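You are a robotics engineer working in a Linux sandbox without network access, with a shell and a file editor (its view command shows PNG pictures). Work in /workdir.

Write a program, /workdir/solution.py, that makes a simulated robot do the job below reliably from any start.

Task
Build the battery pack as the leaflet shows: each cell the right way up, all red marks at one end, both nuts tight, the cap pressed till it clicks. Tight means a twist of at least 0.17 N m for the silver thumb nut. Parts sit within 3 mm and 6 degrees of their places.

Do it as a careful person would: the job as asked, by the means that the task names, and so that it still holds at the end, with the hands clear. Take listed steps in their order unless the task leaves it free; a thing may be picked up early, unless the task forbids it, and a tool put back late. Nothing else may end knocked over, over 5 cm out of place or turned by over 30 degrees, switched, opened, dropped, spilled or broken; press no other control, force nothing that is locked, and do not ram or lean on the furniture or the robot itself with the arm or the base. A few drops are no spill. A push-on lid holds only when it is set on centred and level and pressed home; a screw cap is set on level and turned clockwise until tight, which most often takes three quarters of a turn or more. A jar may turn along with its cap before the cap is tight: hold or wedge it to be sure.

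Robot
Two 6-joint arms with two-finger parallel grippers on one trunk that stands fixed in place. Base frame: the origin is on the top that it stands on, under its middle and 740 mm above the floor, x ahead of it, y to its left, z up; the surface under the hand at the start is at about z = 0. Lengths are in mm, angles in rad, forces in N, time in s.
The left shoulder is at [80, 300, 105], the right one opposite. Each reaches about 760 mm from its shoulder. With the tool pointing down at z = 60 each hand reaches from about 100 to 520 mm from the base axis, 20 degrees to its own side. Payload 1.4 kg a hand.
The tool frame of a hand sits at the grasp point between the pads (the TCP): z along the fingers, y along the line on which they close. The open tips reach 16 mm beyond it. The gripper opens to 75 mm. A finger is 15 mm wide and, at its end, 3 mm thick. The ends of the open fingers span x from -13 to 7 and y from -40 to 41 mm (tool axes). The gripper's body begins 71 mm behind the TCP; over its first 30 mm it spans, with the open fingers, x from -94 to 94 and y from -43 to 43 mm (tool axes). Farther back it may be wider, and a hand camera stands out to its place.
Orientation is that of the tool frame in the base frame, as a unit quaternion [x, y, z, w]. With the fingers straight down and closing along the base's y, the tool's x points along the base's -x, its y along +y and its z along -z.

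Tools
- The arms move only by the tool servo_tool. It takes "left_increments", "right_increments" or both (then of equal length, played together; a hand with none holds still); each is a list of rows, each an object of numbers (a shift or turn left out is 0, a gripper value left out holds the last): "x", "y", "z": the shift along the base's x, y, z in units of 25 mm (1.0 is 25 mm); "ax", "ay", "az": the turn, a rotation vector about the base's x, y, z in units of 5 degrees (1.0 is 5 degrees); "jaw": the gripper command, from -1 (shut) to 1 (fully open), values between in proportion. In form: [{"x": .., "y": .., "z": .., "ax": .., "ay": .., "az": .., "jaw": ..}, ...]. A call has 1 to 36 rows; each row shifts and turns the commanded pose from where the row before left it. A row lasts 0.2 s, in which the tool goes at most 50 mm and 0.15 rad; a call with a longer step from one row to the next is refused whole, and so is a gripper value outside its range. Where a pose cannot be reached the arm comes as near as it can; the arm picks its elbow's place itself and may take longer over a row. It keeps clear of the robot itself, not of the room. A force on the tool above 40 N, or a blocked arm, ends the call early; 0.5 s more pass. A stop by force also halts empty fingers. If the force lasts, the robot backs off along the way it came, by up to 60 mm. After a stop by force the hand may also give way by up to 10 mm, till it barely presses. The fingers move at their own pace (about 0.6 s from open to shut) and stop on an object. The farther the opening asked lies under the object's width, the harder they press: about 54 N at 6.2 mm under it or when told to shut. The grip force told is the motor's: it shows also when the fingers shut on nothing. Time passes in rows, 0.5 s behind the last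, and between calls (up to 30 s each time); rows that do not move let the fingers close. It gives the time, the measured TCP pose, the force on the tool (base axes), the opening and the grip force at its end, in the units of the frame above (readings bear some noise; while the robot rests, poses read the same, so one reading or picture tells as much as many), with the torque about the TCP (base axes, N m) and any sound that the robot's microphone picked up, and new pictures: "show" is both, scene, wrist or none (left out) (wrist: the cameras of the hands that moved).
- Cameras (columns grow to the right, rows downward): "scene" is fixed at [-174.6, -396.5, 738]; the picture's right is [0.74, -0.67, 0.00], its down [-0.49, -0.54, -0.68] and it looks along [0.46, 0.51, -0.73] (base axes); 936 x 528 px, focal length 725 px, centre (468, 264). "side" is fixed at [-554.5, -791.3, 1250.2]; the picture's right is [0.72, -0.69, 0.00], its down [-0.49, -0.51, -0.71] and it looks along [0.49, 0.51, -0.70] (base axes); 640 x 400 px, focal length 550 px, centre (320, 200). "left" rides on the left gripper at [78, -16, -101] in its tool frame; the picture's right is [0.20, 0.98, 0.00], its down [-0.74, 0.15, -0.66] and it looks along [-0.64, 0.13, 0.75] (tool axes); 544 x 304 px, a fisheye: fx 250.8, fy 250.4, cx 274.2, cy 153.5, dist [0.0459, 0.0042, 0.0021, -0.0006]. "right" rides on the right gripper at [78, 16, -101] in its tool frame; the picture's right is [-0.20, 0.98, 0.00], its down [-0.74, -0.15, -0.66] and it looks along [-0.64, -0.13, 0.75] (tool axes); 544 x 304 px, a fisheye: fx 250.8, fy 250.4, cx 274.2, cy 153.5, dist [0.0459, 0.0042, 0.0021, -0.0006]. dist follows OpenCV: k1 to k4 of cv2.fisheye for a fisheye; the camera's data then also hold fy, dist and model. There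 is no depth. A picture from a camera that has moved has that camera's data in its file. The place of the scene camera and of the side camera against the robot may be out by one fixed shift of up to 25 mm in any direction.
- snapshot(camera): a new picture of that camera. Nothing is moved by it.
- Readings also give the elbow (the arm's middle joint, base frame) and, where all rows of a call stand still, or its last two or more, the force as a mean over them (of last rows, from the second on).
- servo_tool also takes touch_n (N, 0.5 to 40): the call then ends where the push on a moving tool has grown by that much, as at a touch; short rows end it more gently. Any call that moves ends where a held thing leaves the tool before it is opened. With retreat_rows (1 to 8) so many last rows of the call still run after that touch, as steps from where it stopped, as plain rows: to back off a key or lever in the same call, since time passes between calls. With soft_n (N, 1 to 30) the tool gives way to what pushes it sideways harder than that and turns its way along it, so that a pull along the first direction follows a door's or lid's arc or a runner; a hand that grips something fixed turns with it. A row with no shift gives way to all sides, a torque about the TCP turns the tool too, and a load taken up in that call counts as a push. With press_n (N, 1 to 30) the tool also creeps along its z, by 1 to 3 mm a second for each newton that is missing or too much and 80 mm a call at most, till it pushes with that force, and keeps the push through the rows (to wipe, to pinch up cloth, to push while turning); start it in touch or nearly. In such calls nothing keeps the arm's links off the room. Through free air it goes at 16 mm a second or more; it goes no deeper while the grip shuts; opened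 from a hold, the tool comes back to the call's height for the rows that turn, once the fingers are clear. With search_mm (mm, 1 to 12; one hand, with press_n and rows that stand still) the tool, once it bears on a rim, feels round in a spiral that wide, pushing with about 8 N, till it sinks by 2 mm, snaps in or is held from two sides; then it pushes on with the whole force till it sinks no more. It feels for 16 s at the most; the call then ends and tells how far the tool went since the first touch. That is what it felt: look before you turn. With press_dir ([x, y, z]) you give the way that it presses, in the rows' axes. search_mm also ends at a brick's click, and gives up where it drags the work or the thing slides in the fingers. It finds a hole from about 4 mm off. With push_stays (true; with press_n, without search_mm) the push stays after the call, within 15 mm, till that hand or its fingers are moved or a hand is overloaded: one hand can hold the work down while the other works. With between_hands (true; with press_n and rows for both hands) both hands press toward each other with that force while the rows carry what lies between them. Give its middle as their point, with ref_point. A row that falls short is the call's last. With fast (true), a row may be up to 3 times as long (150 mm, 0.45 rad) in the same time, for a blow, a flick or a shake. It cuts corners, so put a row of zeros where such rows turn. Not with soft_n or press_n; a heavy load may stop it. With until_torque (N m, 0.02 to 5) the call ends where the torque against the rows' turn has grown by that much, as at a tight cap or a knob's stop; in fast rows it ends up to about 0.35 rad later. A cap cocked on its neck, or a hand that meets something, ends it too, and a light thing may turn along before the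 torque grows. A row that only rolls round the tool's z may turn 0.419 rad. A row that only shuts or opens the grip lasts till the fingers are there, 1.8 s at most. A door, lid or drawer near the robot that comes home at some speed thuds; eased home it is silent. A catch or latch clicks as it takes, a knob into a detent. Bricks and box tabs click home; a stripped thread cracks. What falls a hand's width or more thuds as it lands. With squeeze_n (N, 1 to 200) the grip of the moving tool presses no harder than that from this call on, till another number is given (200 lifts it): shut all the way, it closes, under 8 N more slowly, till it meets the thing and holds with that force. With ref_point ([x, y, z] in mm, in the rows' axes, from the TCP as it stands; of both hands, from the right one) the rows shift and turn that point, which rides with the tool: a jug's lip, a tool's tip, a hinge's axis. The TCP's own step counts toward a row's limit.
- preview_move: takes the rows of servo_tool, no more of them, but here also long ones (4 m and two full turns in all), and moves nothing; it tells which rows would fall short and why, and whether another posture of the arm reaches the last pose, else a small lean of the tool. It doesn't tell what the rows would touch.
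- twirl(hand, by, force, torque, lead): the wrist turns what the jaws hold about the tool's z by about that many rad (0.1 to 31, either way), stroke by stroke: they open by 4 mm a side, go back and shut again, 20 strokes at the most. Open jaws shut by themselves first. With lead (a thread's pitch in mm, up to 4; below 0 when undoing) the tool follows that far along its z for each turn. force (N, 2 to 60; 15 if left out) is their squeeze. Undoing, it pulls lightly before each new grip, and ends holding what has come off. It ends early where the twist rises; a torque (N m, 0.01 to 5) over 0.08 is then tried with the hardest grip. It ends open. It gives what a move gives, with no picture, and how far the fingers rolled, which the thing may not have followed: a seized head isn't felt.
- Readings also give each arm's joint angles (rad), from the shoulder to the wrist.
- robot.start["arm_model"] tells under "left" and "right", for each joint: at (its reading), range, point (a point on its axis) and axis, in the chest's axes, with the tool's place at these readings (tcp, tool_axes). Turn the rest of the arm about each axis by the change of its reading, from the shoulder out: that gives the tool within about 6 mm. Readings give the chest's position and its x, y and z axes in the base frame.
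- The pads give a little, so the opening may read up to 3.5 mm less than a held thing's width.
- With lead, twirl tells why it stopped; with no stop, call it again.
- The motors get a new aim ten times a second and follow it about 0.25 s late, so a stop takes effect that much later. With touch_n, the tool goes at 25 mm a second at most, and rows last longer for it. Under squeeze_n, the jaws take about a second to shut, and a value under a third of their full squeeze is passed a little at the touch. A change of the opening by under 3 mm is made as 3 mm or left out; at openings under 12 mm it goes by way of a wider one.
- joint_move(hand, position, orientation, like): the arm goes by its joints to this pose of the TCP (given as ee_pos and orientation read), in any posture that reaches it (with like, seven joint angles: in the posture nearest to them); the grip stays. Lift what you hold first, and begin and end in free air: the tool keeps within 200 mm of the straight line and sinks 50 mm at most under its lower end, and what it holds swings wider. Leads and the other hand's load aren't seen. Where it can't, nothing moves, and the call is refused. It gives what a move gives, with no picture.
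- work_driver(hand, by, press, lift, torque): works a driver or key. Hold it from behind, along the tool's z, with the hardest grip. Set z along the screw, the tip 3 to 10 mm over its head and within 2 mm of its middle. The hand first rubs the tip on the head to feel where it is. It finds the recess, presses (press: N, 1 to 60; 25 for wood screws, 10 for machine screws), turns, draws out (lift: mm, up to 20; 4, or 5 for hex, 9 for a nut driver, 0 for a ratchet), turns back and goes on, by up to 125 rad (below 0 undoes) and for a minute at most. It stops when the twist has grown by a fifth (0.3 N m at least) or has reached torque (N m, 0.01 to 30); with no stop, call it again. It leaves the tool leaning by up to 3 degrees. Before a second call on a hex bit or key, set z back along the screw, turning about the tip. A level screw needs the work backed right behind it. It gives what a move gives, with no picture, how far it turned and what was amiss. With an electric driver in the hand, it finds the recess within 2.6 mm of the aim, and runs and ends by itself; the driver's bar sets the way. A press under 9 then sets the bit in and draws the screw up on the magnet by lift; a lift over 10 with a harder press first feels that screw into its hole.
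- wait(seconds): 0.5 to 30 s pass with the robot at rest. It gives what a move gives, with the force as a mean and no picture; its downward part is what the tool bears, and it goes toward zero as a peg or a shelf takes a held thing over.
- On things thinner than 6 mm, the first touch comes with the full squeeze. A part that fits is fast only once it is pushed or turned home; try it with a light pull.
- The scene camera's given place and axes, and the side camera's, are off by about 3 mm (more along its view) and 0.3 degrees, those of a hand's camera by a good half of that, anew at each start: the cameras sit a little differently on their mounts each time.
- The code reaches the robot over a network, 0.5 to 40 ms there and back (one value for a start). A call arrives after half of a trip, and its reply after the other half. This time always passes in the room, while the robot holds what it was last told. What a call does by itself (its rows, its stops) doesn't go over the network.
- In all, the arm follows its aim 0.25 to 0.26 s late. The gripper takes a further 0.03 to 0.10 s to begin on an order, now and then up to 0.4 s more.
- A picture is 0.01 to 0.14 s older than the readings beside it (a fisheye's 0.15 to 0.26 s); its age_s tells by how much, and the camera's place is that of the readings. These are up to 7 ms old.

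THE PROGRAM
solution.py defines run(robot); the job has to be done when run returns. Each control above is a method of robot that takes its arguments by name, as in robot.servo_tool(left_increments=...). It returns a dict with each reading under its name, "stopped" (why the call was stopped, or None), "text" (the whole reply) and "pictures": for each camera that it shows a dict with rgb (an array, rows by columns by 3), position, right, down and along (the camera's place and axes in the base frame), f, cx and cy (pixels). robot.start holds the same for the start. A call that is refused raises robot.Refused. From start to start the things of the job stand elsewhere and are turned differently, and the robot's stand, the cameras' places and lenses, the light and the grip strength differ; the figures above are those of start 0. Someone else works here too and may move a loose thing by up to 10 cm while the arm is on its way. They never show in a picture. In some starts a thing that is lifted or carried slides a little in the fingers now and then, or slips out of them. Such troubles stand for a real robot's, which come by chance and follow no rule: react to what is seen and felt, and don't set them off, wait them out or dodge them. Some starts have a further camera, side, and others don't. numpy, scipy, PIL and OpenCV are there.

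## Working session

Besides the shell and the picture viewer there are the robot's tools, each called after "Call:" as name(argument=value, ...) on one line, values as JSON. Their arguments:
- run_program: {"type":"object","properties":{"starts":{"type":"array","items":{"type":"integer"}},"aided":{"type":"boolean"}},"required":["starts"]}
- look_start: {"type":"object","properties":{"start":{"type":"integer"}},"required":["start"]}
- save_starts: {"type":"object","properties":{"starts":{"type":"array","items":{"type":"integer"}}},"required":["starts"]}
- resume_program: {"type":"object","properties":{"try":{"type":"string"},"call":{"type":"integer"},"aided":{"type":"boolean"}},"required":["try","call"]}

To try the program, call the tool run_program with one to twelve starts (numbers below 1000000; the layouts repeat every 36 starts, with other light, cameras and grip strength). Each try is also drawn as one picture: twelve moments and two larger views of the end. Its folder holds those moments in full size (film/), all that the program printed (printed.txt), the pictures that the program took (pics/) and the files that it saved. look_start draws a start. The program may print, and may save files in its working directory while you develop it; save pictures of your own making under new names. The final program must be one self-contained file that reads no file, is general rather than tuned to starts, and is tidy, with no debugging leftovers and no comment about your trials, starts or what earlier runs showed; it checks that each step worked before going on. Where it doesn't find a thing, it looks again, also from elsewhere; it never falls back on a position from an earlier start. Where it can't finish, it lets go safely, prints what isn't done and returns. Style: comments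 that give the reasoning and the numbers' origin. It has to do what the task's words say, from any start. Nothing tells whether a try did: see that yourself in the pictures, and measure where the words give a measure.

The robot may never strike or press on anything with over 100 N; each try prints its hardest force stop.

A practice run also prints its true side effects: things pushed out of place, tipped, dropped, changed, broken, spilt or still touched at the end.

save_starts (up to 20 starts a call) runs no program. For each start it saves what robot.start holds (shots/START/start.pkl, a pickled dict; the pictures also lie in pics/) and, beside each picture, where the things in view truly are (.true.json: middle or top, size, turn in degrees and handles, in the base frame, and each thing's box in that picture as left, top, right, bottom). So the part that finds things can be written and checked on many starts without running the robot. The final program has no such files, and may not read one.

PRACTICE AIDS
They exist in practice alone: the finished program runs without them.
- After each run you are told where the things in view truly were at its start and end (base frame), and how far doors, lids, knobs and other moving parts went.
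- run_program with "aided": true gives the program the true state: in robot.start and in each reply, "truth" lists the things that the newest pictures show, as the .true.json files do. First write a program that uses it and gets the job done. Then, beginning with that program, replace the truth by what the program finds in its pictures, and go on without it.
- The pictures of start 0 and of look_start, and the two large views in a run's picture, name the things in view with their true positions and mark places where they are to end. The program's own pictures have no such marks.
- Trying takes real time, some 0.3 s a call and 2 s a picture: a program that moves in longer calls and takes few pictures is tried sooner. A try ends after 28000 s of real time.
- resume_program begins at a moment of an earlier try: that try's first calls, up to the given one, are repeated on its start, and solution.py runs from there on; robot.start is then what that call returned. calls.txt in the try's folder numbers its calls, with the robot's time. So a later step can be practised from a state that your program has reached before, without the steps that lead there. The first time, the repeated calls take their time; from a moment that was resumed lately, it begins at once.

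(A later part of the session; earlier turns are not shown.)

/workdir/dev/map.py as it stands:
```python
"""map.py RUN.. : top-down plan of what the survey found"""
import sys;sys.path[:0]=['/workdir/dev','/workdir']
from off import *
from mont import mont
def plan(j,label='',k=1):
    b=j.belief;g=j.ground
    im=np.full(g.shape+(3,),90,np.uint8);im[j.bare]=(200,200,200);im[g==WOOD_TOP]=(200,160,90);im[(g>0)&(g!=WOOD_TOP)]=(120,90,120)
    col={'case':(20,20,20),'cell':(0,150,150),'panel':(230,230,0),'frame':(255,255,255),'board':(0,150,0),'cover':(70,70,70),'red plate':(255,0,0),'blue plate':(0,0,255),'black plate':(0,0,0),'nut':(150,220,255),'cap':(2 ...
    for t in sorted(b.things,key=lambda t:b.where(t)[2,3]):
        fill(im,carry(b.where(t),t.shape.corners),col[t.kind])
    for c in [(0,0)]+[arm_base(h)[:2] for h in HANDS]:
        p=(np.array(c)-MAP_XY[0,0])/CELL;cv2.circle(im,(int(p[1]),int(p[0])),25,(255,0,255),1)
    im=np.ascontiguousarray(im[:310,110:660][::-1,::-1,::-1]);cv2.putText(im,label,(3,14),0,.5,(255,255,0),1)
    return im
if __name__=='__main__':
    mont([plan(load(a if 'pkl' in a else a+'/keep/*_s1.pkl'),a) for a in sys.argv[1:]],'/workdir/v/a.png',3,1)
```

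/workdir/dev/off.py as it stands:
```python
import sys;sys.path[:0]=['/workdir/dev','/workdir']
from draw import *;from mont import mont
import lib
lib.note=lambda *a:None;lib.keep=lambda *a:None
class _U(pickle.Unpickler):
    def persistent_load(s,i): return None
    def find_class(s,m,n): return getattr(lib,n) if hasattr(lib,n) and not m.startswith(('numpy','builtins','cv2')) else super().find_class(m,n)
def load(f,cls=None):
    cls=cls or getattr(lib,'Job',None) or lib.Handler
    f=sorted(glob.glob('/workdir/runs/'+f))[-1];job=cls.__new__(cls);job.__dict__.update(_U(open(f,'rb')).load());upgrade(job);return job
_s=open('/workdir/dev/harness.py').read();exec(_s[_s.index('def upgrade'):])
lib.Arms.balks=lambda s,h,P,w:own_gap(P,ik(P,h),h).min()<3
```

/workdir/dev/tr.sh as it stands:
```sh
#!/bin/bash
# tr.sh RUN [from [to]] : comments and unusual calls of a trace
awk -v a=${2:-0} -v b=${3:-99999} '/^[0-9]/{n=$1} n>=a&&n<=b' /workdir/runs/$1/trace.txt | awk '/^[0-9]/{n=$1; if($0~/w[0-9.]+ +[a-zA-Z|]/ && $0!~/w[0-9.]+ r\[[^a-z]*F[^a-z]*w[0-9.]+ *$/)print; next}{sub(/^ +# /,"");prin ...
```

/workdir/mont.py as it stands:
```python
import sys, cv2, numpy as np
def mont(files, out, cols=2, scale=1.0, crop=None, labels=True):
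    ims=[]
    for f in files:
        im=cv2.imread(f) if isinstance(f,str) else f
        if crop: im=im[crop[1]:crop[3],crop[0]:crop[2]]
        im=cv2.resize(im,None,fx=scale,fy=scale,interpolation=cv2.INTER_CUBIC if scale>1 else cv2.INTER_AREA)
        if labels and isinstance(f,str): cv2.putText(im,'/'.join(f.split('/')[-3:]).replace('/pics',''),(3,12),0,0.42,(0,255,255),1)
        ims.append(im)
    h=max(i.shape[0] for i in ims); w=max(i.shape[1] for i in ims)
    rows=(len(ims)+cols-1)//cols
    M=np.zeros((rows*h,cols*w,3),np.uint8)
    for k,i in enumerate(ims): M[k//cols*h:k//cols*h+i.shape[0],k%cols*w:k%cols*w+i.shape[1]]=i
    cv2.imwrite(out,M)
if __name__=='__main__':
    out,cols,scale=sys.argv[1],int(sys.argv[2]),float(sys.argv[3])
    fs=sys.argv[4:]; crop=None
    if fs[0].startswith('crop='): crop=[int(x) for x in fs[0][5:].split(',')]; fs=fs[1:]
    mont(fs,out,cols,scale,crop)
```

Call:
run_program(starts=[12,13,14,15,16,17,18,19,20,21,22,23])

```text
start 12: the program ran to its end; ended at 591 s after 356 calls; force stops 0; side effects: bp frame is still touched; picture: runs/042_start12/film.png
truly, at the start (base frame, mm): cell case middle [305.0, -148.0, 51.0], turned -72.0 degrees; teal cell middle [373.0, 219.0, 33.0], turned -77.0 degrees; teal cell middle [311.0, 86.0, 39.0], turned -92.0 degrees; teal cell middle [154.0, 134.0, 15.0], turned -92.0 degrees; teal cell middle [153.0, 89.0, 15.0], turned -92.0 degrees; teal cell middle [310.0, 41.0, 39.0], turned -92.0 degrees; teal cell middle [308.0, -4.0, 39.0], turned -92.0 degrees; teal cell middle [151.0, 42.0, 15.0], turned -92.0 degrees; teal cell middle [149.0, -1.0, 15.0], turned -92.0 degrees; yellow side panel middle [414.0, 85.0, 31.0], turned -86.0 degrees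; yellow side panel middle [454.0, 87.0, 31.0], turned -86.0 degrees; white cell frame middle [299.0, -301.0, 11.0], turned 170.0 degrees; red contact plate middle [467.0, -114.0, 6.0], turned -57.0 degrees; blue bridge plate middle [401.0, -34.0, 6.0], turned 47.0 degrees; black contact plate middle [159.0, -56.0, 6.0], turned 93.0 degrees; green balance board middle [406.0, -400.0, 6.0], turned 174.0 degrees
truly, at the end (base frame, mm): cell case middle [244.0, -26.0, 51.0], turned -74.0 degrees; teal cell middle [246.0, 11.0, 37.0], turned -166.0 degrees; teal cell middle [223.0, 6.0, 37.0], turned -62.0 degrees; teal cell middle [229.0, -17.0, 37.0], turned -66.0 degrees; teal cell middle [252.0, -11.0, 37.0], turned 174.0 degrees; teal cell middle [259.0, -34.0, 37.0], turned -17.0 degrees; teal cell middle [236.0, -41.0, 37.0], turned -76.0 degrees; teal cell middle [266.0, -58.0, 37.0], turned 96.0 degrees; teal cell middle [242.0, -64.0, 37.0], turned -114.0 degrees; yellow side panel middle [269.0, -19.0, 37.0], turned -74.0 degrees; yellow side panel middle [220.0, -34.0, 37.0], turned -75.0 degrees; white cell frame middle [270.0, -353.0, 215.0], turned 167.0 degrees; red contact plate middle [467.0, -114.0, 6.0], turned -57.0 degrees; blue bridge plate middle [401.0, -34.0, 6.0], turned 47.0 degrees; black contact plate middle [159.0, -56.0, 6.0], turned 93.0 degrees; green balance board middle [406.0, -400.0, 6.0], turned 174.0 degrees
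584 s: the frame does not go in
591 s: no frame could be brought
591 s: no frame could be brought
591 s: no frame could be brought
591 s: no frame could be brought
591 s: no frame could be brought
STOPPED at 12 put in the frame at x 0, y 0 of the case no frame could be brought

start 13: the program ran to its end; ended at 1628 s after 966 calls; force stops 0; side effects: none; picture: runs/042_start13/film.png
truly, at the start (base frame, mm): cell case middle [346.0, 85.0, 51.0], turned -75.0 degrees; teal cell middle [318.0, 371.0, 33.0], turned 165.0 degrees; teal cell middle [372.0, 345.0, 39.0], turned -87.0 degrees; teal cell middle [229.0, 374.0, 15.0], turned -83.0 degrees; teal cell middle [234.0, 329.0, 15.0], turned -83.0 degrees; teal cell middle [374.0, 300.0, 39.0], turned -87.0 degrees; teal cell middle [377.0, 255.0, 39.0], turned -87.0 degrees; teal cell middle [240.0, 282.0, 15.0], turned -83.0 degrees; teal cell middle [246.0, 240.0, 15.0], turned -83.0 degrees; yellow side panel middle [453.0, 239.0, 31.0], turned -86.0 degrees; yellow side panel middle [493.0, 242.0, 31.0], turned -86.0 degrees; white cell frame middle [136.0, 123.0, 11.0], turned -93.0 degrees; red contact plate middle [182.0, -80.0, 6.0], turned 148.0 degrees; blue bridge plate middle [448.0, 26.0, 6.0], turned 173.0 degrees; black contact plate middle [172.0, 94.0, 6.0], turned 178.0 degrees; green balance board middle [367.0, -144.0, 18.0], turned -92.0 degrees
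truly, at the end (base frame, mm): cell case middle [263.0, 36.0, 51.0], turned -107.0 degrees; teal cell middle [285.0, 67.0, 37.0], turned 118.0 degrees; teal cell middle [271.0, 21.0, 36.0], turned 2.0 degrees; teal cell middle [265.0, -2.0, 36.0], turned 126.0 degrees; teal cell middle [278.0, 44.0, 37.0], turned -156.0 degrees; teal cell middle [249.0, 28.0, 36.0], turned -179.0 degrees; teal cell middle [262.0, 74.0, 37.0], turned 167.0 degrees; teal cell middle [256.0, 51.0, 36.0], turned 110.0 degrees; teal cell middle [242.0, 5.0, 36.0], turned -27.0 degrees; yellow side panel middle [287.0, 28.0, 37.0], turned -107.0 degrees; yellow side panel middle [238.0, 42.0, 37.0], turned -107.0 degrees; white cell frame middle [263.0, 36.0, 68.0], turned -107.0 degrees; red contact plate middle [274.0, 71.0, 75.0], turned 73.0 degrees; blue bridge plate middle [264.0, 37.0, 75.0], turned 73.0 degrees; black contact plate middle [253.0, 2.0, 75.0], turned -107.0 degrees; green balance board middle [263.0, 35.0, 84.0], turned -107.0 degrees
801 s: the black plate does not sit in its place
885 s: the cover slipped from the fingers
built 1619.6 cpu 139 MB 218

start 14: the program ran to its end; ended at 1358 s after 822 calls; force stops 0; side effects: none; picture: runs/042_start14/film.png
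truly, at the start (base frame, mm): cell case middle [312.0, -9.0, 51.0], turned -89.0 degrees; teal cell middle [169.0, 318.0, 33.0], turned -120.0 degrees; teal cell middle [350.0, 193.0, 39.0], turned -72.0 degrees; teal cell middle [233.0, 237.0, 15.0], turned -88.0 degrees; teal cell middle [235.0, 192.0, 15.0], turned -88.0 degrees; teal cell middle [363.0, 150.0, 39.0], turned -72.0 degrees; teal cell middle [377.0, 107.0, 39.0], turned -72.0 degrees; teal cell middle [236.0, 145.0, 15.0], turned -88.0 degrees; teal cell middle [238.0, 102.0, 15.0], turned -88.0 degrees; yellow side panel middle [436.0, 185.0, 31.0], turned -90.0 degrees; yellow side panel middle [476.0, 185.0, 31.0], turned -90.0 degrees; white cell frame middle [158.0, -132.0, 5.0], turned -116.0 degrees; red contact plate middle [120.0, 42.0, 6.0], turned -22.0 degrees; blue bridge plate middle [447.0, -11.0, 6.0], turned -9.0 degrees; black contact plate middle [421.0, -105.0, 6.0], turned -95.0 degrees; green balance board middle [284.0, -207.0, 18.0], turned -103.0 degrees
truly, at the end (base frame, mm): cell case middle [312.0, -11.0, 51.0], turned -90.0 degrees; teal cell middle [325.0, -22.0, 36.0], turned -105.0 degrees; teal cell middle [300.0, 25.0, 37.0], turned 33.0 degrees; teal cell middle [325.0, -46.0, 36.0], turned -70.0 degrees; teal cell middle [301.0, -46.0, 36.0], turned -52.0 degrees; teal cell middle [301.0, -23.0, 36.0], turned -163.0 degrees; teal cell middle [324.0, 26.0, 37.0], turned -57.0 degrees; teal cell middle [301.0, 1.0, 36.0], turned 128.0 degrees; teal cell middle [325.0, 2.0, 37.0], turned -96.0 degrees; yellow side panel middle [338.0, -11.0, 37.0], turned -89.0 degrees; yellow side panel middle [286.0, -10.0, 37.0], turned -90.0 degrees; white cell frame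 middle [313.0, -10.0, 68.0], turned -89.0 degrees; red contact plate middle [313.0, 26.0, 75.0], turned -89.0 degrees; blue bridge plate middle [313.0, -10.0, 75.0], turned -89.0 degrees; black contact plate middle [312.0, -46.0, 75.0], turned -90.0 degrees; green balance board middle [313.0, -11.0, 84.0], turned -90.0 degrees
built 1350.5 cpu 111 MB 221

start 15: the program ran to its end; ended at 1817 s after 1028 calls; force stops 0; side effects: none; picture: runs/042_start15/film.png
truly, at the start (base frame, mm): cell case middle [359.0, 12.0, 51.0], turned 8.0 degrees; teal cell middle [401.0, 319.0, 33.0], turned -30.0 degrees; teal cell middle [290.0, 189.0, 39.0], turned -103.0 degrees; teal cell middle [178.0, 210.0, 15.0], turned -93.0 degrees; teal cell middle [176.0, 165.0, 15.0], turned -93.0 degrees; teal cell middle [280.0, 145.0, 39.0], turned -103.0 degrees; teal cell middle [270.0, 102.0, 39.0], turned -103.0 degrees; teal cell middle [173.0, 118.0, 15.0], turned -93.0 degrees; teal cell middle [170.0, 75.0, 15.0], turned -93.0 degrees; yellow side panel middle [400.0, 149.0, 31.0], turned -99.0 degrees; yellow side panel middle [439.0, 143.0, 31.0], turned -99.0 degrees; white cell frame middle [137.0, -76.0, 15.0], turned 93.0 degrees; red contact plate middle [281.0, -123.0, 6.0], turned 110.0 degrees; blue bridge plate middle [416.0, 253.0, 6.0], turned -153.0 degrees; black contact plate middle [93.0, 0.0, 6.0], turned 32.0 degrees; green balance board middle [280.0, -311.0, 18.0], turned 87.0 degrees
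truly, at the end (base frame, mm): cell case middle [297.0, -9.0, 51.0], turned -77.0 degrees; teal cell middle [311.0, -18.0, 36.0], turned -135.0 degrees; teal cell middle [306.0, 6.0, 37.0], turned -68.0 degrees; teal cell middle [288.0, -23.0, 36.0], turned -178.0 degrees; teal cell middle [294.0, -47.0, 36.0], turned -146.0 degrees; teal cell middle [283.0, 0.0, 36.0], turned 67.0 degrees; yellow side panel middle [271.0, -15.0, 37.0], turned -77.0 degrees; yellow side panel middle [322.0, -4.0, 37.0], turned -77.0 degrees; white cell frame middle [297.0, -9.0, 68.0], turned 103.0 degrees; red contact plate middle [289.0, 26.0, 75.0], turned -77.0 degrees; blue bridge plate middle [298.0, -9.0, 75.0], turned 103.0 degrees; black contact plate middle [306.0, -43.0, 75.0], turned -77.0 degrees; green balance board middle [297.0, -9.0, 84.0], turned -77.0 degrees; grey pack cover middle [297.0, -9.0, 93.0], turned -77.0 degrees; silver thumb nut middle [311.0, -68.0, 99.0], turned 167.0 degrees; silver thumb nut middle [283.0, 49.0, 99.0], turned 126.0 degrees
320 s: the cell does not go in
684 s: the case is not where it was
1100 s: the nut is not where it was
built 1810.1 cpu 161 MB 228

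start 16: the program ran to its end; ended at 1659 s after 1002 calls; force stops 0; side effects: none; picture: runs/042_start16/film.png
truly, at the start (base frame, mm): cell case middle [304.0, 88.0, 51.0], turned -90.0 degrees; teal cell middle [405.0, 450.0, 33.0], turned 69.0 degrees; teal cell middle [378.0, 297.0, 39.0], turned -98.0 degrees; teal cell middle [267.0, 344.0, 15.0], turned -96.0 degrees; teal cell middle [262.0, 299.0, 15.0], turned -96.0 degrees; teal cell middle [372.0, 252.0, 39.0], turned -98.0 degrees; teal cell middle [365.0, 208.0, 39.0], turned -98.0 degrees; teal cell middle [257.0, 252.0, 15.0], turned -96.0 degrees; teal cell middle [253.0, 209.0, 15.0], turned -96.0 degrees; yellow side panel middle [446.0, 272.0, 31.0], turned -91.0 degrees; yellow side panel middle [486.0, 271.0, 31.0], turned -91.0 degrees; white cell frame middle [188.0, -159.0, 15.0], turned 44.0 degrees; red contact plate middle [427.0, 43.0, 6.0], turned 128.0 degrees; blue bridge plate middle [133.0, 126.0, 6.0], turned -158.0 degrees; black contact plate middle [396.0, 118.0, 6.0], turned 138.0 degrees; green balance board middle [219.0, 54.0, 14.0], turned 93.0 degrees
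truly, at the end (base frame, mm): cell case middle [362.0, 83.0, 51.0], turned -77.0 degrees; teal cell middle [342.0, 115.0, 37.0], turned -5.0 degrees; teal cell middle [377.0, 74.0, 37.0], turned -129.0 degrees; teal cell middle [371.0, 97.0, 37.0], turned 122.0 degrees; teal cell middle [348.0, 92.0, 37.0], turned 156.0 degrees; teal cell middle [353.0, 68.0, 37.0], turned -160.0 degrees; teal cell middle [366.0, 120.0, 37.0], turned -114.0 degrees; teal cell middle [359.0, 45.0, 37.0], turned 97.0 degrees; teal cell middle [382.0, 50.0, 37.0], turned -27.0 degrees; yellow side panel middle [387.0, 89.0, 37.0], turned 103.0 degrees; yellow side panel middle [338.0, 78.0, 37.0], turned 103.0 degrees; white cell frame middle [362.0, 83.0, 68.0], turned 103.0 degrees; red contact plate middle [354.0, 118.0, 75.0], turned 104.0 degrees; blue bridge plate middle [362.0, 83.0, 75.0], turned 103.0 degrees; black contact plate middle [370.0, 47.0, 75.0], turned -77.0 degrees; green balance board middle [362.0, 83.0, 84.0], turned -77.0 degrees
75 s: the panel is not where it was
175 s: no hand can get at the panel
723 s: the red plate is not where it was
910 s: no hand can get at the board
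1120 s: the nut is not where it was
1290 s: the nut is not where it was
1659 s: the pack cannot be held where it stands
1659 s: the pack cannot be held where it stands
1659 s: the pack cannot be held where it stands
1659 s: the pack cannot be held where it stands
1659 s: the pack cannot be held where it stands
1659 s: the pack cannot be held where it stands
STOPPED at 21 tighten the second nut the pack cannot be held where it stands

start 17: the program ran to its end; ended at 1164 s after 770 calls; force stops 0; side effects: none; picture: runs/042_start17/film.png
truly, at the start (base frame, mm): cell case middle [348.0, -130.0, 51.0], turned -86.0 degrees; teal cell middle [319.0, 204.0, 33.0], turned -116.0 degrees; teal cell middle [350.0, 103.0, 39.0], turned -100.0 degrees; teal cell middle [214.0, 153.0, 15.0], turned -89.0 degrees; teal cell middle [215.0, 108.0, 15.0], turned -89.0 degrees; teal cell middle [342.0, 59.0, 39.0], turned -100.0 degrees; teal cell middle [335.0, 14.0, 39.0], turned -100.0 degrees; teal cell middle [216.0, 60.0, 15.0], turned -89.0 degrees; teal cell middle [217.0, 18.0, 15.0], turned -89.0 degrees; yellow side panel middle [423.0, 59.0, 31.0], turned -83.0 degrees; yellow side panel middle [463.0, 64.0, 31.0], turned -83.0 degrees; white cell frame middle [218.0, -363.0, 20.0], turned -40.0 degrees; red contact plate middle [490.0, -39.0, 6.0], turned 50.0 degrees; blue bridge plate middle [471.0, -104.0, 6.0], turned -83.0 degrees; black contact plate middle [520.0, 171.0, 6.0], turned -156.0 degrees; green balance board middle [199.0, -152.0, 17.0], turned -65.0 degrees
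truly, at the end (base frame, mm): cell case middle [252.0, -83.0, 51.0], turned -73.0 degrees; teal cell middle [268.0, -91.0, 37.0], turned -40.0 degrees; teal cell middle [274.0, -114.0, 37.0], turned -52.0 degrees; teal cell middle [252.0, -121.0, 37.0], turned -170.0 degrees; teal cell middle [254.0, -45.0, 37.0], turned 35.0 degrees; teal cell middle [230.0, -52.0, 37.0], turned -99.0 degrees; teal cell middle [260.0, -68.0, 37.0], turned 97.0 degrees; teal cell middle [238.0, -75.0, 37.0], turned -80.0 degrees; yellow side panel middle [276.0, -75.0, 37.0], turned -74.0 degrees; yellow side panel middle [228.0, -89.0, 37.0], turned -74.0 degrees; white cell frame middle [252.0, -83.0, 68.0], turned -74.0 degrees; red contact plate middle [243.0, -48.0, 75.0], turned 106.0 degrees; blue bridge plate middle [252.0, -82.0, 75.0], turned 106.0 degrees; black contact plate middle [263.0, -117.0, 75.0], turned 106.0 degrees; green balance board middle [252.0, -83.0, 84.0], turned -73.0 degrees; grey pack cover middle [252.0, -83.0, 93.0], turned -73.0 degrees
958 s: the black plate does not go in
1164 s: the pack cannot be held where it stands
1164 s: the pack cannot be held where it stands
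1164 s: the pack cannot be held where it stands
1164 s: the pack cannot be held where it stands
1164 s: the pack cannot be held where it stands
1164 s: the pack cannot be held where it stands
STOPPED at 19 run the first nut down the pack cannot be held where it stands

start 18: the program ran to its end; ended at 1457 s after 820 calls; force stops 0; side effects: none; picture: runs/042_start18/film.png
truly, at the start (base frame, mm): cell case middle [346.0, -17.0, 51.0], turned -109.0 degrees; teal cell middle [268.0, 339.0, 33.0], turned -84.0 degrees; teal cell middle [373.0, 244.0, 39.0], turned -91.0 degrees; teal cell middle [285.0, 245.0, 15.0], turned -94.0 degrees; teal cell middle [282.0, 200.0, 15.0], turned -94.0 degrees; teal cell middle [372.0, 199.0, 39.0], turned -91.0 degrees; teal cell middle [371.0, 154.0, 39.0], turned -91.0 degrees; teal cell middle [279.0, 153.0, 15.0], turned -94.0 degrees; teal cell middle [277.0, 110.0, 15.0], turned -94.0 degrees; yellow side panel middle [432.0, 165.0, 31.0], turned -94.0 degrees; yellow side panel middle [472.0, 162.0, 31.0], turned -94.0 degrees; white cell frame middle [160.0, -4.0, 5.0], turned -34.0 degrees; red contact plate middle [467.0, -59.0, 6.0], turned -150.0 degrees; blue bridge plate middle [449.0, 25.0, 6.0], turned -105.0 degrees; black contact plate middle [185.0, 116.0, 6.0], turned -142.0 degrees; green balance board middle [220.0, -220.0, 15.0], turned 84.0 degrees
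truly, at the end (base frame, mm): cell case middle [288.0, -8.0, 51.0], turned -90.0 degrees; teal cell middle [300.0, 28.0, 37.0], turned 155.0 degrees; teal cell middle [276.0, 28.0, 37.0], turned 13.0 degrees; teal cell middle [300.0, -44.0, 36.0], turned 80.0 degrees; teal cell middle [301.0, 4.0, 36.0], turned 83.0 degrees; teal cell middle [276.0, -20.0, 36.0], turned 178.0 degrees; teal cell middle [300.0, -20.0, 36.0], turned 164.0 degrees; teal cell middle [276.0, -44.0, 36.0], turned 172.0 degrees; teal cell middle [276.0, 4.0, 37.0], turned -54.0 degrees; yellow side panel middle [313.0, -8.0, 37.0], turned -90.0 degrees; yellow side panel middle [263.0, -8.0, 37.0], turned -91.0 degrees; white cell frame middle [288.0, -8.0, 68.0], turned -90.0 degrees; red contact plate middle [288.0, 29.0, 75.0], turned -90.0 degrees; blue bridge plate middle [287.0, -8.0, 75.0], turned -91.0 degrees; black contact plate middle [288.0, -44.0, 75.0], turned -91.0 degrees; green balance board middle [289.0, -8.0, 84.0], turned -90.0 degrees
built 1449.5 cpu 120 MB 218

start 19: the program ran to its end; ended at 1520 s after 858 calls; force stops 0; side effects: none; picture: runs/042_start19/film.png
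truly, at the start (base frame, mm): cell case middle [118.0, -36.0, 51.0], turned 100.0 degrees; teal cell middle [383.0, 310.0, 33.0], turned -78.0 degrees; teal cell middle [357.0, 214.0, 39.0], turned -86.0 degrees; teal cell middle [265.0, 288.0, 15.0], turned -98.0 degrees; teal cell middle [259.0, 243.0, 15.0], turned -98.0 degrees; teal cell middle [360.0, 169.0, 39.0], turned -86.0 degrees; teal cell middle [363.0, 124.0, 39.0], turned -86.0 degrees; teal cell middle [252.0, 196.0, 15.0], turned -98.0 degrees; teal cell middle [246.0, 154.0, 15.0], turned -98.0 degrees; yellow side panel middle [435.0, 226.0, 31.0], turned -90.0 degrees; yellow side panel middle [475.0, 226.0, 31.0], turned -90.0 degrees; white cell frame middle [198.0, -204.0, 19.0], turned -57.0 degrees; blue bridge plate middle [430.0, 124.0, 6.0], turned 6.0 degrees; black contact plate middle [140.0, 86.0, 6.0], turned 122.0 degrees; green balance board middle [344.0, 9.0, 3.0], turned 71.0 degrees; grey pack cover middle [358.0, -151.0, 23.0], turned 146.0 degrees
truly, at the end (base frame, mm): cell case middle [234.0, 25.0, 51.0], turned 88.0 degrees; teal cell middle [221.0, -10.0, 37.0], turned -108.0 degrees; teal cell middle [245.0, -11.0, 37.0], turned -116.0 degrees; teal cell middle [222.0, 62.0, 36.0], turned 139.0 degrees; teal cell middle [245.0, 13.0, 36.0], turned 142.0 degrees; teal cell middle [246.0, 37.0, 36.0], turned -146.0 degrees; teal cell middle [222.0, 38.0, 36.0], turned -26.0 degrees; teal cell middle [221.0, 14.0, 37.0], turned 50.0 degrees; teal cell middle [247.0, 61.0, 36.0], turned -72.0 degrees; yellow side panel middle [208.0, 27.0, 37.0], turned -92.0 degrees; yellow side panel middle [259.0, 26.0, 37.0], turned -92.0 degrees; white cell frame middle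 [234.0, 26.0, 68.0], turned 88.0 degrees; blue bridge plate middle [234.0, 25.0, 75.0], turned -92.0 degrees; black contact plate middle [235.0, 62.0, 75.0], turned 88.0 degrees; green balance board middle [233.0, 26.0, 84.0], turned 88.0 degrees; grey pack cover middle [233.0, 26.0, 93.0], turned 88.0 degrees
built 1512.2 cpu 139 MB 214

start 20: the program ran to its end; ended at 450 s after 204 calls; force stops 0; side effects: none; picture: runs/042_start20/film.png
truly, at the start (base frame, mm): cell case middle [387.0, 22.0, 51.0], turned 32.0 degrees; teal cell middle [292.0, 322.0, 33.0], turned -141.0 degrees; teal cell middle [346.0, 211.0, 39.0], turned -76.0 degrees; teal cell middle [235.0, 252.0, 15.0], turned -89.0 degrees; teal cell middle [236.0, 207.0, 15.0], turned -89.0 degrees; teal cell middle [357.0, 168.0, 39.0], turned -76.0 degrees; teal cell middle [368.0, 124.0, 39.0], turned -76.0 degrees; teal cell middle [237.0, 160.0, 15.0], turned -89.0 degrees; teal cell middle [238.0, 117.0, 15.0], turned -89.0 degrees; yellow side panel middle [439.0, 233.0, 31.0], turned -102.0 degrees; yellow side panel middle [478.0, 225.0, 31.0], turned -102.0 degrees; white cell frame middle [332.0, -269.0, 15.0], turned 161.0 degrees; red contact plate middle [127.0, -197.0, 6.0], turned 174.0 degrees; blue bridge plate middle [135.0, 83.0, 6.0], turned -67.0 degrees; black contact plate middle [195.0, 316.0, 6.0], turned 68.0 degrees; green balance board middle [244.0, -13.0, 17.0], turned -76.0 degrees
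truly, at the end (base frame, mm): cell case middle [160.0, -70.0, 51.0], turned -90.0 degrees; teal cell middle [292.0, 322.0, 33.0], turned -141.0 degrees; teal cell middle [346.0, 211.0, 39.0], turned -76.0 degrees; teal cell middle [235.0, 252.0, 15.0], turned -89.0 degrees; teal cell middle [236.0, 207.0, 15.0], turned -89.0 degrees; teal cell middle [357.0, 168.0, 39.0], turned -76.0 degrees; teal cell middle [368.0, 124.0, 39.0], turned -76.0 degrees; teal cell middle [237.0, 160.0, 15.0], turned -89.0 degrees; teal cell middle [238.0, 117.0, 15.0], turned -89.0 degrees; yellow side panel middle [184.0, -69.0, 37.0], turned 90.0 degrees; yellow side panel middle [476.0, 225.0, 31.0], turned -101.0 degrees; white cell frame middle [332.0, -269.0, 15.0], turned 161.0 degrees; red contact plate middle [452.0, -301.0, 6.0], turned -90.0 degrees; blue bridge plate middle [135.0, 83.0, 6.0], turned -67.0 degrees; black contact plate middle [195.0, 316.0, 6.0], turned 68.0 degrees; green balance board middle [244.0, -13.0, 17.0], turned -76.0 degrees
151 s: no hand can get at the panel
206 s: no hand can get at the panel
266 s: no hand can get at the panel
328 s: no hand can get at the panel
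389 s: no hand can get at the panel
450 s: no hand can get at the panel
STOPPED at 3 put in the panel at x 0, y -25.4 of the case no hand can get at the panel

start 21: the program ran to its end; ended at 1567 s after 882 calls; force stops 0; side effects: none; picture: runs/042_start21/film.png
truly, at the start (base frame, mm): cell case middle [331.0, -92.0, 51.0], turned -104.0 degrees; teal cell middle [427.0, 207.0, 33.0], turned 141.0 degrees; teal cell middle [365.0, 157.0, 39.0], turned -90.0 degrees; teal cell middle [244.0, 209.0, 15.0], turned -72.0 degrees; teal cell middle [257.0, 166.0, 15.0], turned -72.0 degrees; teal cell middle [365.0, 112.0, 39.0], turned -90.0 degrees; teal cell middle [365.0, 67.0, 39.0], turned -90.0 degrees; teal cell middle [272.0, 121.0, 15.0], turned -72.0 degrees; teal cell middle [285.0, 81.0, 15.0], turned -72.0 degrees; yellow side panel middle [436.0, 114.0, 31.0], turned -79.0 degrees; yellow side panel middle [475.0, 122.0, 31.0], turned -79.0 degrees; white cell frame middle [302.0, -319.0, 18.0], turned -38.0 degrees; red contact plate middle [128.0, 26.0, 6.0], turned 34.0 degrees; blue bridge plate middle [456.0, -53.0, 6.0], turned 162.0 degrees; black contact plate middle [380.0, 17.0, 6.0], turned -78.0 degrees; green balance board middle [129.0, -76.0, 3.0], turned -14.0 degrees
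truly, at the end (base frame, mm): cell case middle [244.0, -34.0, 51.0], turned -90.0 degrees; teal cell middle [233.0, -22.0, 36.0], turned -21.0 degrees; teal cell middle [257.0, -70.0, 36.0], turned 80.0 degrees; teal cell middle [233.0, -46.0, 36.0], turned 178.0 degrees; teal cell middle [257.0, 2.0, 37.0], turned -16.0 degrees; teal cell middle [233.0, -70.0, 36.0], turned -40.0 degrees; teal cell middle [256.0, -22.0, 37.0], turned -125.0 degrees; yellow side panel middle [269.0, -33.0, 37.0], turned -90.0 degrees; yellow side panel middle [218.0, -35.0, 37.0], turned -90.0 degrees; white cell frame middle [244.0, -34.0, 68.0], turned 90.0 degrees; red contact plate middle [245.0, 2.0, 75.0], turned 90.0 degrees; blue bridge plate middle [245.0, -34.0, 75.0], turned -90.0 degrees; black contact plate middle [245.0, -70.0, 75.0], turned -90.0 degrees; green balance board middle [245.0, -34.0, 84.0], turned -90.0 degrees; grey pack cover middle [245.0, -34.0, 93.0], turned -90.0 degrees; silver thumb nut middle [245.0, -94.0, 99.0], turned 155.0 degrees
803 s: the board is not where it was
built 1556.4 cpu 130 MB 226

start 22: the program ran to its end; ended at 2207 s after 1123 calls; force stops 0; side effects: none; picture: runs/042_start22/film.png
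truly, at the start (base frame, mm): cell case middle [136.0, 4.0, 51.0], turned 66.0 degrees; teal cell middle [414.0, 217.0, 33.0], turned 66.0 degrees; teal cell middle [361.0, 148.0, 39.0], turned -95.0 degrees; teal cell middle [261.0, 232.0, 15.0], turned -93.0 degrees; teal cell middle [259.0, 187.0, 15.0], turned -93.0 degrees; teal cell middle [357.0, 104.0, 39.0], turned -95.0 degrees; teal cell middle [353.0, 59.0, 39.0], turned -95.0 degrees; teal cell middle [257.0, 140.0, 15.0], turned -93.0 degrees; teal cell middle [255.0, 97.0, 15.0], turned -93.0 degrees; yellow side panel middle [459.0, 144.0, 31.0], turned -87.0 degrees; yellow side panel middle [499.0, 146.0, 31.0], turned -87.0 degrees; white cell frame middle [421.0, -65.0, 5.0], turned 60.0 degrees; blue bridge plate middle [498.0, 8.0, 6.0], turned -97.0 degrees; black contact plate middle [325.0, 286.0, 6.0], turned -100.0 degrees; green balance board middle [353.0, -349.0, 6.0], turned -176.0 degrees; grey pack cover middle [195.0, -202.0, 18.0], turned 137.0 degrees
truly, at the end (base frame, mm): cell case middle [242.0, -37.0, 51.0], turned 90.0 degrees; teal cell middle [230.0, -73.0, 37.0], turned 6.0 degrees; teal cell middle [230.0, -25.0, 37.0], turned -156.0 degrees; teal cell middle [254.0, -1.0, 37.0], turned 113.0 degrees; teal cell middle [230.0, -1.0, 37.0], turned 99.0 degrees; teal cell middle [254.0, -25.0, 37.0], turned 172.0 degrees; teal cell middle [255.0, -73.0, 37.0], turned -81.0 degrees; teal cell middle [230.0, -49.0, 37.0], turned 36.0 degrees; teal cell middle [255.0, -49.0, 37.0], turned -23.0 degrees; yellow side panel middle [216.0, -36.0, 37.0], turned -90.0 degrees; yellow side panel middle [268.0, -36.0, 37.0], turned -90.0 degrees; white cell frame middle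 [242.0, -37.0, 68.0], turned 90.0 degrees; red contact plate middle [243.0, -72.0, 75.0], turned 90.0 degrees; blue bridge plate middle [498.0, 8.0, 6.0], turned -97.0 degrees; black contact plate middle [325.0, 286.0, 6.0], turned -100.0 degrees; green balance board middle [353.0, -349.0, 6.0], turned -176.0 degrees
94 s: the nut is not where it was
1440 s: no blue plate could be brought
1746 s: the blue plate is not where it was
1815 s: the blue plate is not where it was
2106 s: the pack is not to be seen
2156 s: the pack is not to be seen
2207 s: the pack is not to be seen
STOPPED at 14 put in the blue plate at x 0, y 0 of the case the pack is not to be seen

start 23: the program ran to its end; ended at 2306 s after 1259 calls; force stops 0; side effects: none; picture: runs/042_start23/film.png
truly, at the start (base frame, mm): cell case middle [323.0, 113.0, 51.0], turned -90.0 degrees; teal cell middle [448.0, 372.0, 33.0], turned 113.0 degrees; teal cell middle [312.0, 358.0, 39.0], turned -91.0 degrees; teal cell middle [223.0, 343.0, 15.0], turned -97.0 degrees; teal cell middle [218.0, 298.0, 15.0], turned -97.0 degrees; teal cell middle [311.0, 313.0, 39.0], turned -91.0 degrees; teal cell middle [310.0, 268.0, 39.0], turned -91.0 degrees; teal cell middle [212.0, 251.0, 15.0], turned -97.0 degrees; teal cell middle [206.0, 209.0, 15.0], turned -97.0 degrees; yellow side panel middle [428.0, 273.0, 31.0], turned -93.0 degrees; yellow side panel middle [468.0, 271.0, 31.0], turned -93.0 degrees; white cell frame middle [182.0, -146.0, 10.0], turned 178.0 degrees; red contact plate middle [361.0, -30.0, 6.0], turned -92.0 degrees; blue bridge plate middle [440.0, 90.0, 6.0], turned -90.0 degrees; black contact plate middle [369.0, 227.0, 6.0], turned -24.0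 degrees; green balance board middle [143.0, 68.0, 3.0], turned 63.0 degrees
truly, at the end (base frame, mm): cell case middle [257.0, 30.0, 51.0], turned -106.0 degrees; teal cell middle [256.0, 68.0, 37.0], turned 8.0 degrees; teal cell middle [242.0, 22.0, 37.0], turned 178.0 degrees; teal cell middle [258.0, -8.0, 37.0], turned 122.0 degrees; teal cell middle [236.0, -1.0, 37.0], turned 173.0 degrees; teal cell middle [265.0, 15.0, 37.0], turned -1.0 degrees; teal cell middle [279.0, 61.0, 37.0], turned -136.0 degrees; teal cell middle [272.0, 38.0, 37.0], turned -9.0 degrees; teal cell middle [249.0, 45.0, 37.0], turned 152.0 degrees; yellow side panel middle [282.0, 22.0, 37.0], turned -106.0 degrees; yellow side panel middle [233.0, 37.0, 37.0], turned -106.0 degrees; white cell frame middle [257.0, 30.0, 68.0], turned 74.0 degrees; red contact plate middle [267.0, 64.0, 75.0], turned -107.0 degrees; blue bridge plate middle [257.0, 30.0, 75.0], turned -106.0 degrees; black contact plate middle [247.0, -5.0, 75.0], turned -107.0 degrees; green balance board middle [257.0, 30.0, 84.0], turned -107.0 degrees
169 s: no hand can get at the panel
224 s: no hand can get at the panel
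1014 s: the blue plate is not where it was
1487 s: the nut does not sit in its place
1504 s: the nut is not where it was
1937 s: the nut is not where it was
2057 s: the nut is not where it was
2230 s: the nut is not where it was
2298 s: the nut is not where it was
STOPPED at 20 put in the nut at x 60, y 0 of the case the nut is not where it was
```

```bash
cd /workdir; awk 'NR%4==0' /tmp/mem.txt | tr '\n' ';'
./py dev/map.py 042_start{12,16,17,20,22,23}; W=150 dev/tr.sh 042_start12 310 356
```

```text
14:13:34 2114 5.98;14:17:34 2304 1.58;14:21:34 2318 2.29;14:25:34 2137 2.19;14:29:34 1985 1.08;14:33:34 1963 0.66;14:37:34 1982 0.67;14:41:34 1849 0.42;14:45:35 1843 0.31;14:49:35 1852 0.12;14:53:35 1868 0.38;14:57:35 1708 0.22;15:01:35 1497 0.21;15:05:35 1013 0.13;15:09:35 670 0.00;15:13:35 507 0.01;15:17:35 404 0.26;311 fit114 r cell q0.79 n37 ok d[-0.2,-0.2,-0.0] [-0.1,-0.1,-0.0] sd[1.4,1.1,1.6]
314 grip miss [ 0.2 -0.5 -0.3]
315 width 17.0 of 18
318 fit115 r cell q0.78 n48 ok d[0.6,-0.3,0.0] [-0.1,0.3,-0.0] sd[1.4,0.9,1.5]
321 fit116 r case q0.55 n115 ok d[0.3,-0.4,-0.6] [-0.1,0.0,-0.0] sd[1.2,1.4,1.1]
321 fit117 r cell q0.80 n48 ok d[0.1,-0.1,0.2] [-0.1,0.0,-0.0] sd[0.9,0.4,1.3]
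324 fit118 r case q0.63 n123 ok d[-0.4,0.1,-0.5] [-0.1,0.1,-0.0] sd[0.9,1.1,1.0]
324 fit119 r cell q0.71 n35 ok d[0.1,-0.1,0.2] [-0.2,-0.0,-0.0] sd[0.9,0.4,1.3]
325 hover [ 0.5  0.2 -0.7]
326 lower 25 [ 0.3 -0.2 -0.8]
327 lower 21 [ 0.2  0.  -1.4]
330 fit120 r case q0.59 n118 ok d[0.4,0.3,-0.3] [-0.1,0.0,-0.1] sd[0.9,1.1,0.9]
330 fit121 r cell q0.74 n28 ok d[0.2,0.5,0.8] [-0.1,-2.1,0.0] sd[1.2,1.1,2.4]
330 seated True [ 0.5  0.1 -0.6] [-2.1 -0.1 -0. ]
330 STEP 12 put in the frame at x 0,y 0 of the case
339 plan frame right 1.76 pitch 8 [ 4. -0. 16.]
341 fit122 r frame q0.86 n133 ok d[0.5,0.7,-1.9] [0.4,-0.3,-0.0] sd[1.3,0.9,1.0]
343 fit123 r frame q0.84 n143 ok d[-0.6,0.3,-1.1] [0.4,0.0,0.1] sd[0.9,0.4,0.7]
345 grip miss [-0.  -0.1 -0.8]
346 width 57.0 of 58
348 fit124 r frame q0.84 n137 ok d[-0.4,-0.0,-1.6] [0.7,0.1,-0.1] sd[1.0,0.3,0.8]
350 fit125 r case q0.37 n20 BAD d[0.2,-0.5,-0.1] [-0.1,-0.0,0.0] sd[1.2,1.3,1.1]
350 fit126 r cell q0.62 n40 ok d[0.0,-0.6,-0.4] [0.0,-0.1,0.0] sd[1.4,1.3,1.8]
350 fit127 r cell q0.78 n21 ok d[-0.2,-0.2,0.4] [-0.0,0.0,-0.0] sd[0.9,0.7,1.6]
350 fit128 r cell q0.61 n27 ok d[0.1,-0.1,-0.3] [-0.1,-0.0,0.0] sd[0.5,1.1,1.6]
350 fit129 r cell q1.00 n14 ok d[-0.0,-0.0,0.5] [0.1,-0.0,0.0] sd[0.6,0.7,1.6]
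350 fit130 r cell q0.59 n50 BAD d[-0.2,0.3,-0.6] [-0.1,-0.0,0.0] sd[0.6,0.8,1.6]
350 fit131 r cell q0.63 n26 ok d[0.1,-0.2,0.4] [-0.1,0.0,-0.0] sd[0.7,0.9,1.6]
350 fit132 r cell q0.76 n42 ok d[0.1,0.0,0.4] [-0.2,0.0,-0.0] sd[0.5,1.2,1.6]
350 fit133 r cell q0.52 n48 BAD d[0.2,0.2,-0.5] [-0.0,0.1,0.0] sd[0.6,0.8,1.6]
350 fit134 r frame q0.47 n137 ok d[-0.4,0.0,-0.4] [0.2,0.2,-0.0] sd[0.4,0.2,0.5]
354 fit135 r case q0.00 n0 BAD d[0.0,0.0,0.0] [0.0,0.0,0.0] sd[1.2,1.1,1.1]
354 fit136 r cell q0.00 n0 BAD d[0.0,0.0,0.0] [0.0,0.0,0.0] sd[1.1,1.1,1.6]
354 fit137 r cell q0.00 n0 BAD d[0.0,0.0,0.0] [0.0,0.0,0.0] sd[1.5,1.0,1.7]
354 fit138 r cell q0.00 n0 BAD d[0.0,0.0,0.0] [0.0,0.0,0.0] sd[1.0,1.2,1.6]
354 fit139 r cell q0.00 n0 BAD d[0.0,0.0,0.0] [0.0,0.0,0.0] sd[1.4,1.0,1.7]
354 fit140 r cell q0.00 n0 BAD d[0.0,0.0,0.0] [0.0,0.0,0.0] sd[1.1,1.2,1.6]
354 fit141 r cell q0.00 n0 BAD d[0.0,0.0,0.0] [0.0,0.0,0.0] sd[1.3,1.0,1.7]
354 fit142 r cell q0.00 n0 BAD d[0.0,0.0,0.0] [0.0,0.0,0.0] sd[1.1,1.3,1.6]
354 fit143 r cell q0.00 n0 BAD d[0.0,0.0,0.0] [0.0,0.0,0.0] sd[1.1,1.4,1.6]
354 fit144 r frame q0.69 n129 ok d[-0.4,-0.2,-6.5] [-0.8,-0.9,0.2] sd[0.4,0.2,0.5]
354 FAILED the frame does not go in
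356 FAILED no frame could be brought
356 FAILED no frame could be brought
356 FAILED no frame could be brought
356 FAILED no frame could be brought
356 FAILED no frame could be brought
356 times [45,78,31,25,26,33,59,63,32,29,70,69]
```

View /workdir/v/a.png

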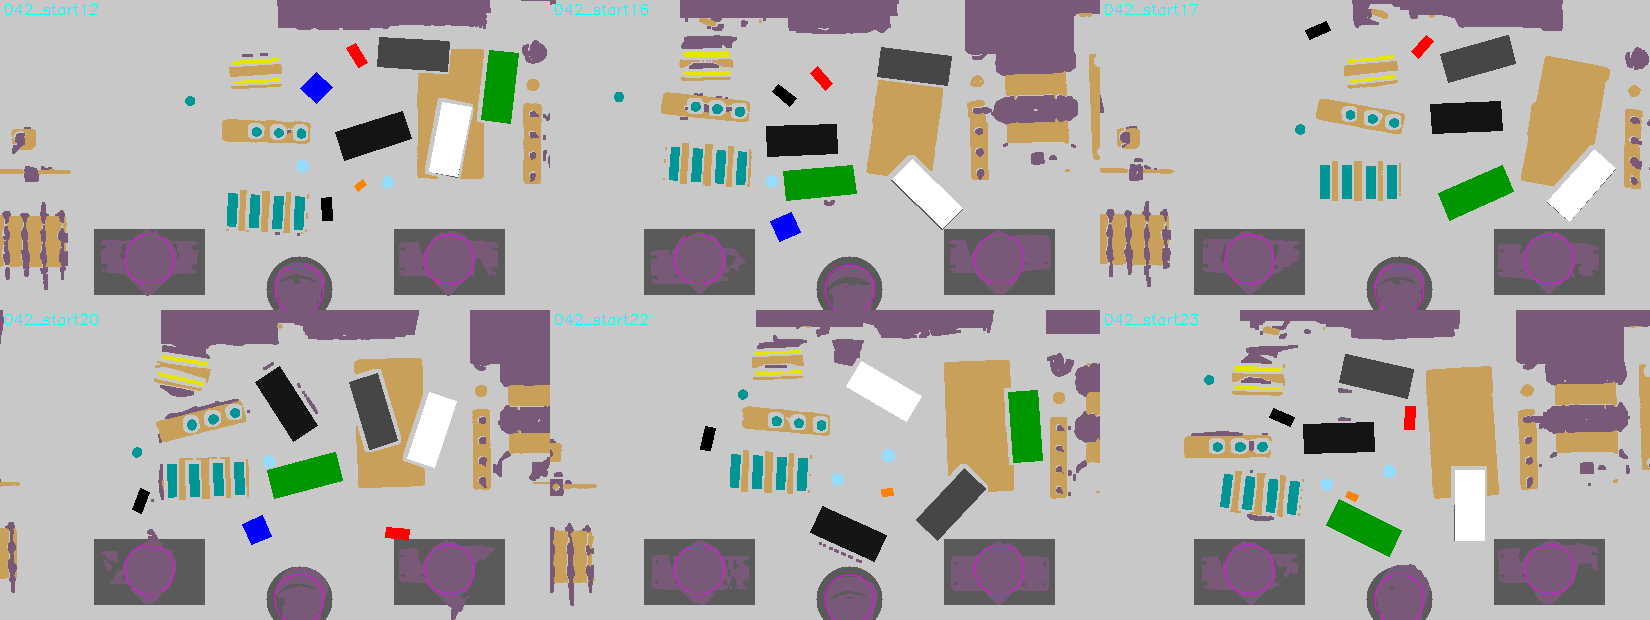

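```bash
cd /workdir && awk '/^[0-9]/{n=$1} n>=346&&n<=356&&/^[0-9]/' runs/042_start12/trace.txt | cut -c1-200; ./py dev/sf.py 042_start12 k=2 w=270 h=150 c=3 raw=0 124 134 144; for s in 16 17 20 23; do echo == $s; grep -E "# (site|relocate|set down)" runs/042_start$s/trace.txt | cut -c5-100 | tr '\n' ';'; echo; done
```

```text
346 t571.7 attempt>fit>bring>fetch>take>shut>jaws n2  r[294.7, -300.8, 25.1] F[1, 0, 1] w57.0  
347 t573.0 attempt>fit>bring>fetch>take>withdraw>glide n4  r[293.8, -301.8, 64.7] F[0, 0, -2] w57.0  
348 t573.7 attempt>fit>bring>fetch>take>see>look n1 {'show': 'wrist'} r[293.8, -301.8, 64.6] F[0, 0, -2] w57.0  
349 t579.1 attempt>fit>insert>approach>travel n22  r[310.1, -15.3, 138.3] F[-2, -3, -2] w57.0  
350 t579.9 attempt>fit>insert>approach>see>look n1 {'show': 'wrist'} r[310.3, -15.3, 138.2] F[0, -2, -1] w57.0  
351 t582.1 attempt>fit>insert>approach>travel n4  r[249.1, -30.5, 130.3] F[0, 1, 1] w49.7  
352 t582.8 attempt>fit>insert>enter>glide n1  r[248.6, -32.1, 127.0] F[0, 0, 1] w49.7  
353 t583.5 attempt>fit>insert>enter>settle n1  r[247.2, -31.7, 125.8] F[0, -1, -1] w49.7  
354 t584.3 attempt>fit>insert>enter>see>look n1 {'show': 'wrist'} r[247.2, -31.7, 125.8] F[0, -1, 0] w49.7  
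355 t585.8 attempt>back_off>withdraw>glide n4  r[247.8, -32.6, 167.2] F[0, -2, -2] w49.7  
356 t591.2 attempt>back_off>park>travel n23  r[260.9, -351.5, 232.9] F[1, 2, -2] w49.7  
== 16
 site 12.8 8.5; site 12.8 8.6; site 12.8 10.6; site 12.8 11.7; site 12.8 12.5; relocate case left 16.51 pitch 16 [-20.   0.  36.]; set down [370.  84.   0.] -75; relocate board left 1.74 pitch 8 [18. -0. 15.]; set down [220. 480.   0.] 150;
== 17
 site 17.9 9.8; relocate case right 10.12 pitch 16 [ 6. -0. 36.]; set down [250. -84.   0.] -75; relocate cover right 3.46 pitch 32 [-38.   0.  17.]; set down [320. 260.   0.] 60; relocate black plate left 0 pitch 18 [-7.  0. 20.]; set down [280. 360.   0.] -30;
== 20
 site 42.0 7.2; site 42.0 8.1; site 42.0 12.1; relocate red plate right 1.75 pitch 0 [ 2. -0. 20.]; set down [ 460. -300.    0.] -90; relocate case left 10.28 pitch 16 [ 8.  0. 36.]; set down [166. -72.   0.] -90;
== 23
 site 15.9 3.2; relocate nut left 0.95 pitch 0 [ 1.  1. 19.]; set down [420. 180.   0.] 0; relocate nut left 1.13 pitch 0 [-1. -1. 19.]; set down [220. 460.   0.] -90; relocate case left 1.97 pitch 16 [-20.   0.  36.]; set down [262.  36.   0.] -105; relocate cover left 2.11 pitch 24 [ 5.  0. 19.]; set down [440. 460.   0.] 120; relocate board left 1.65 pitch 8 [ 4. -0. 15.]; set down [100. 520.   0.] 0;
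```

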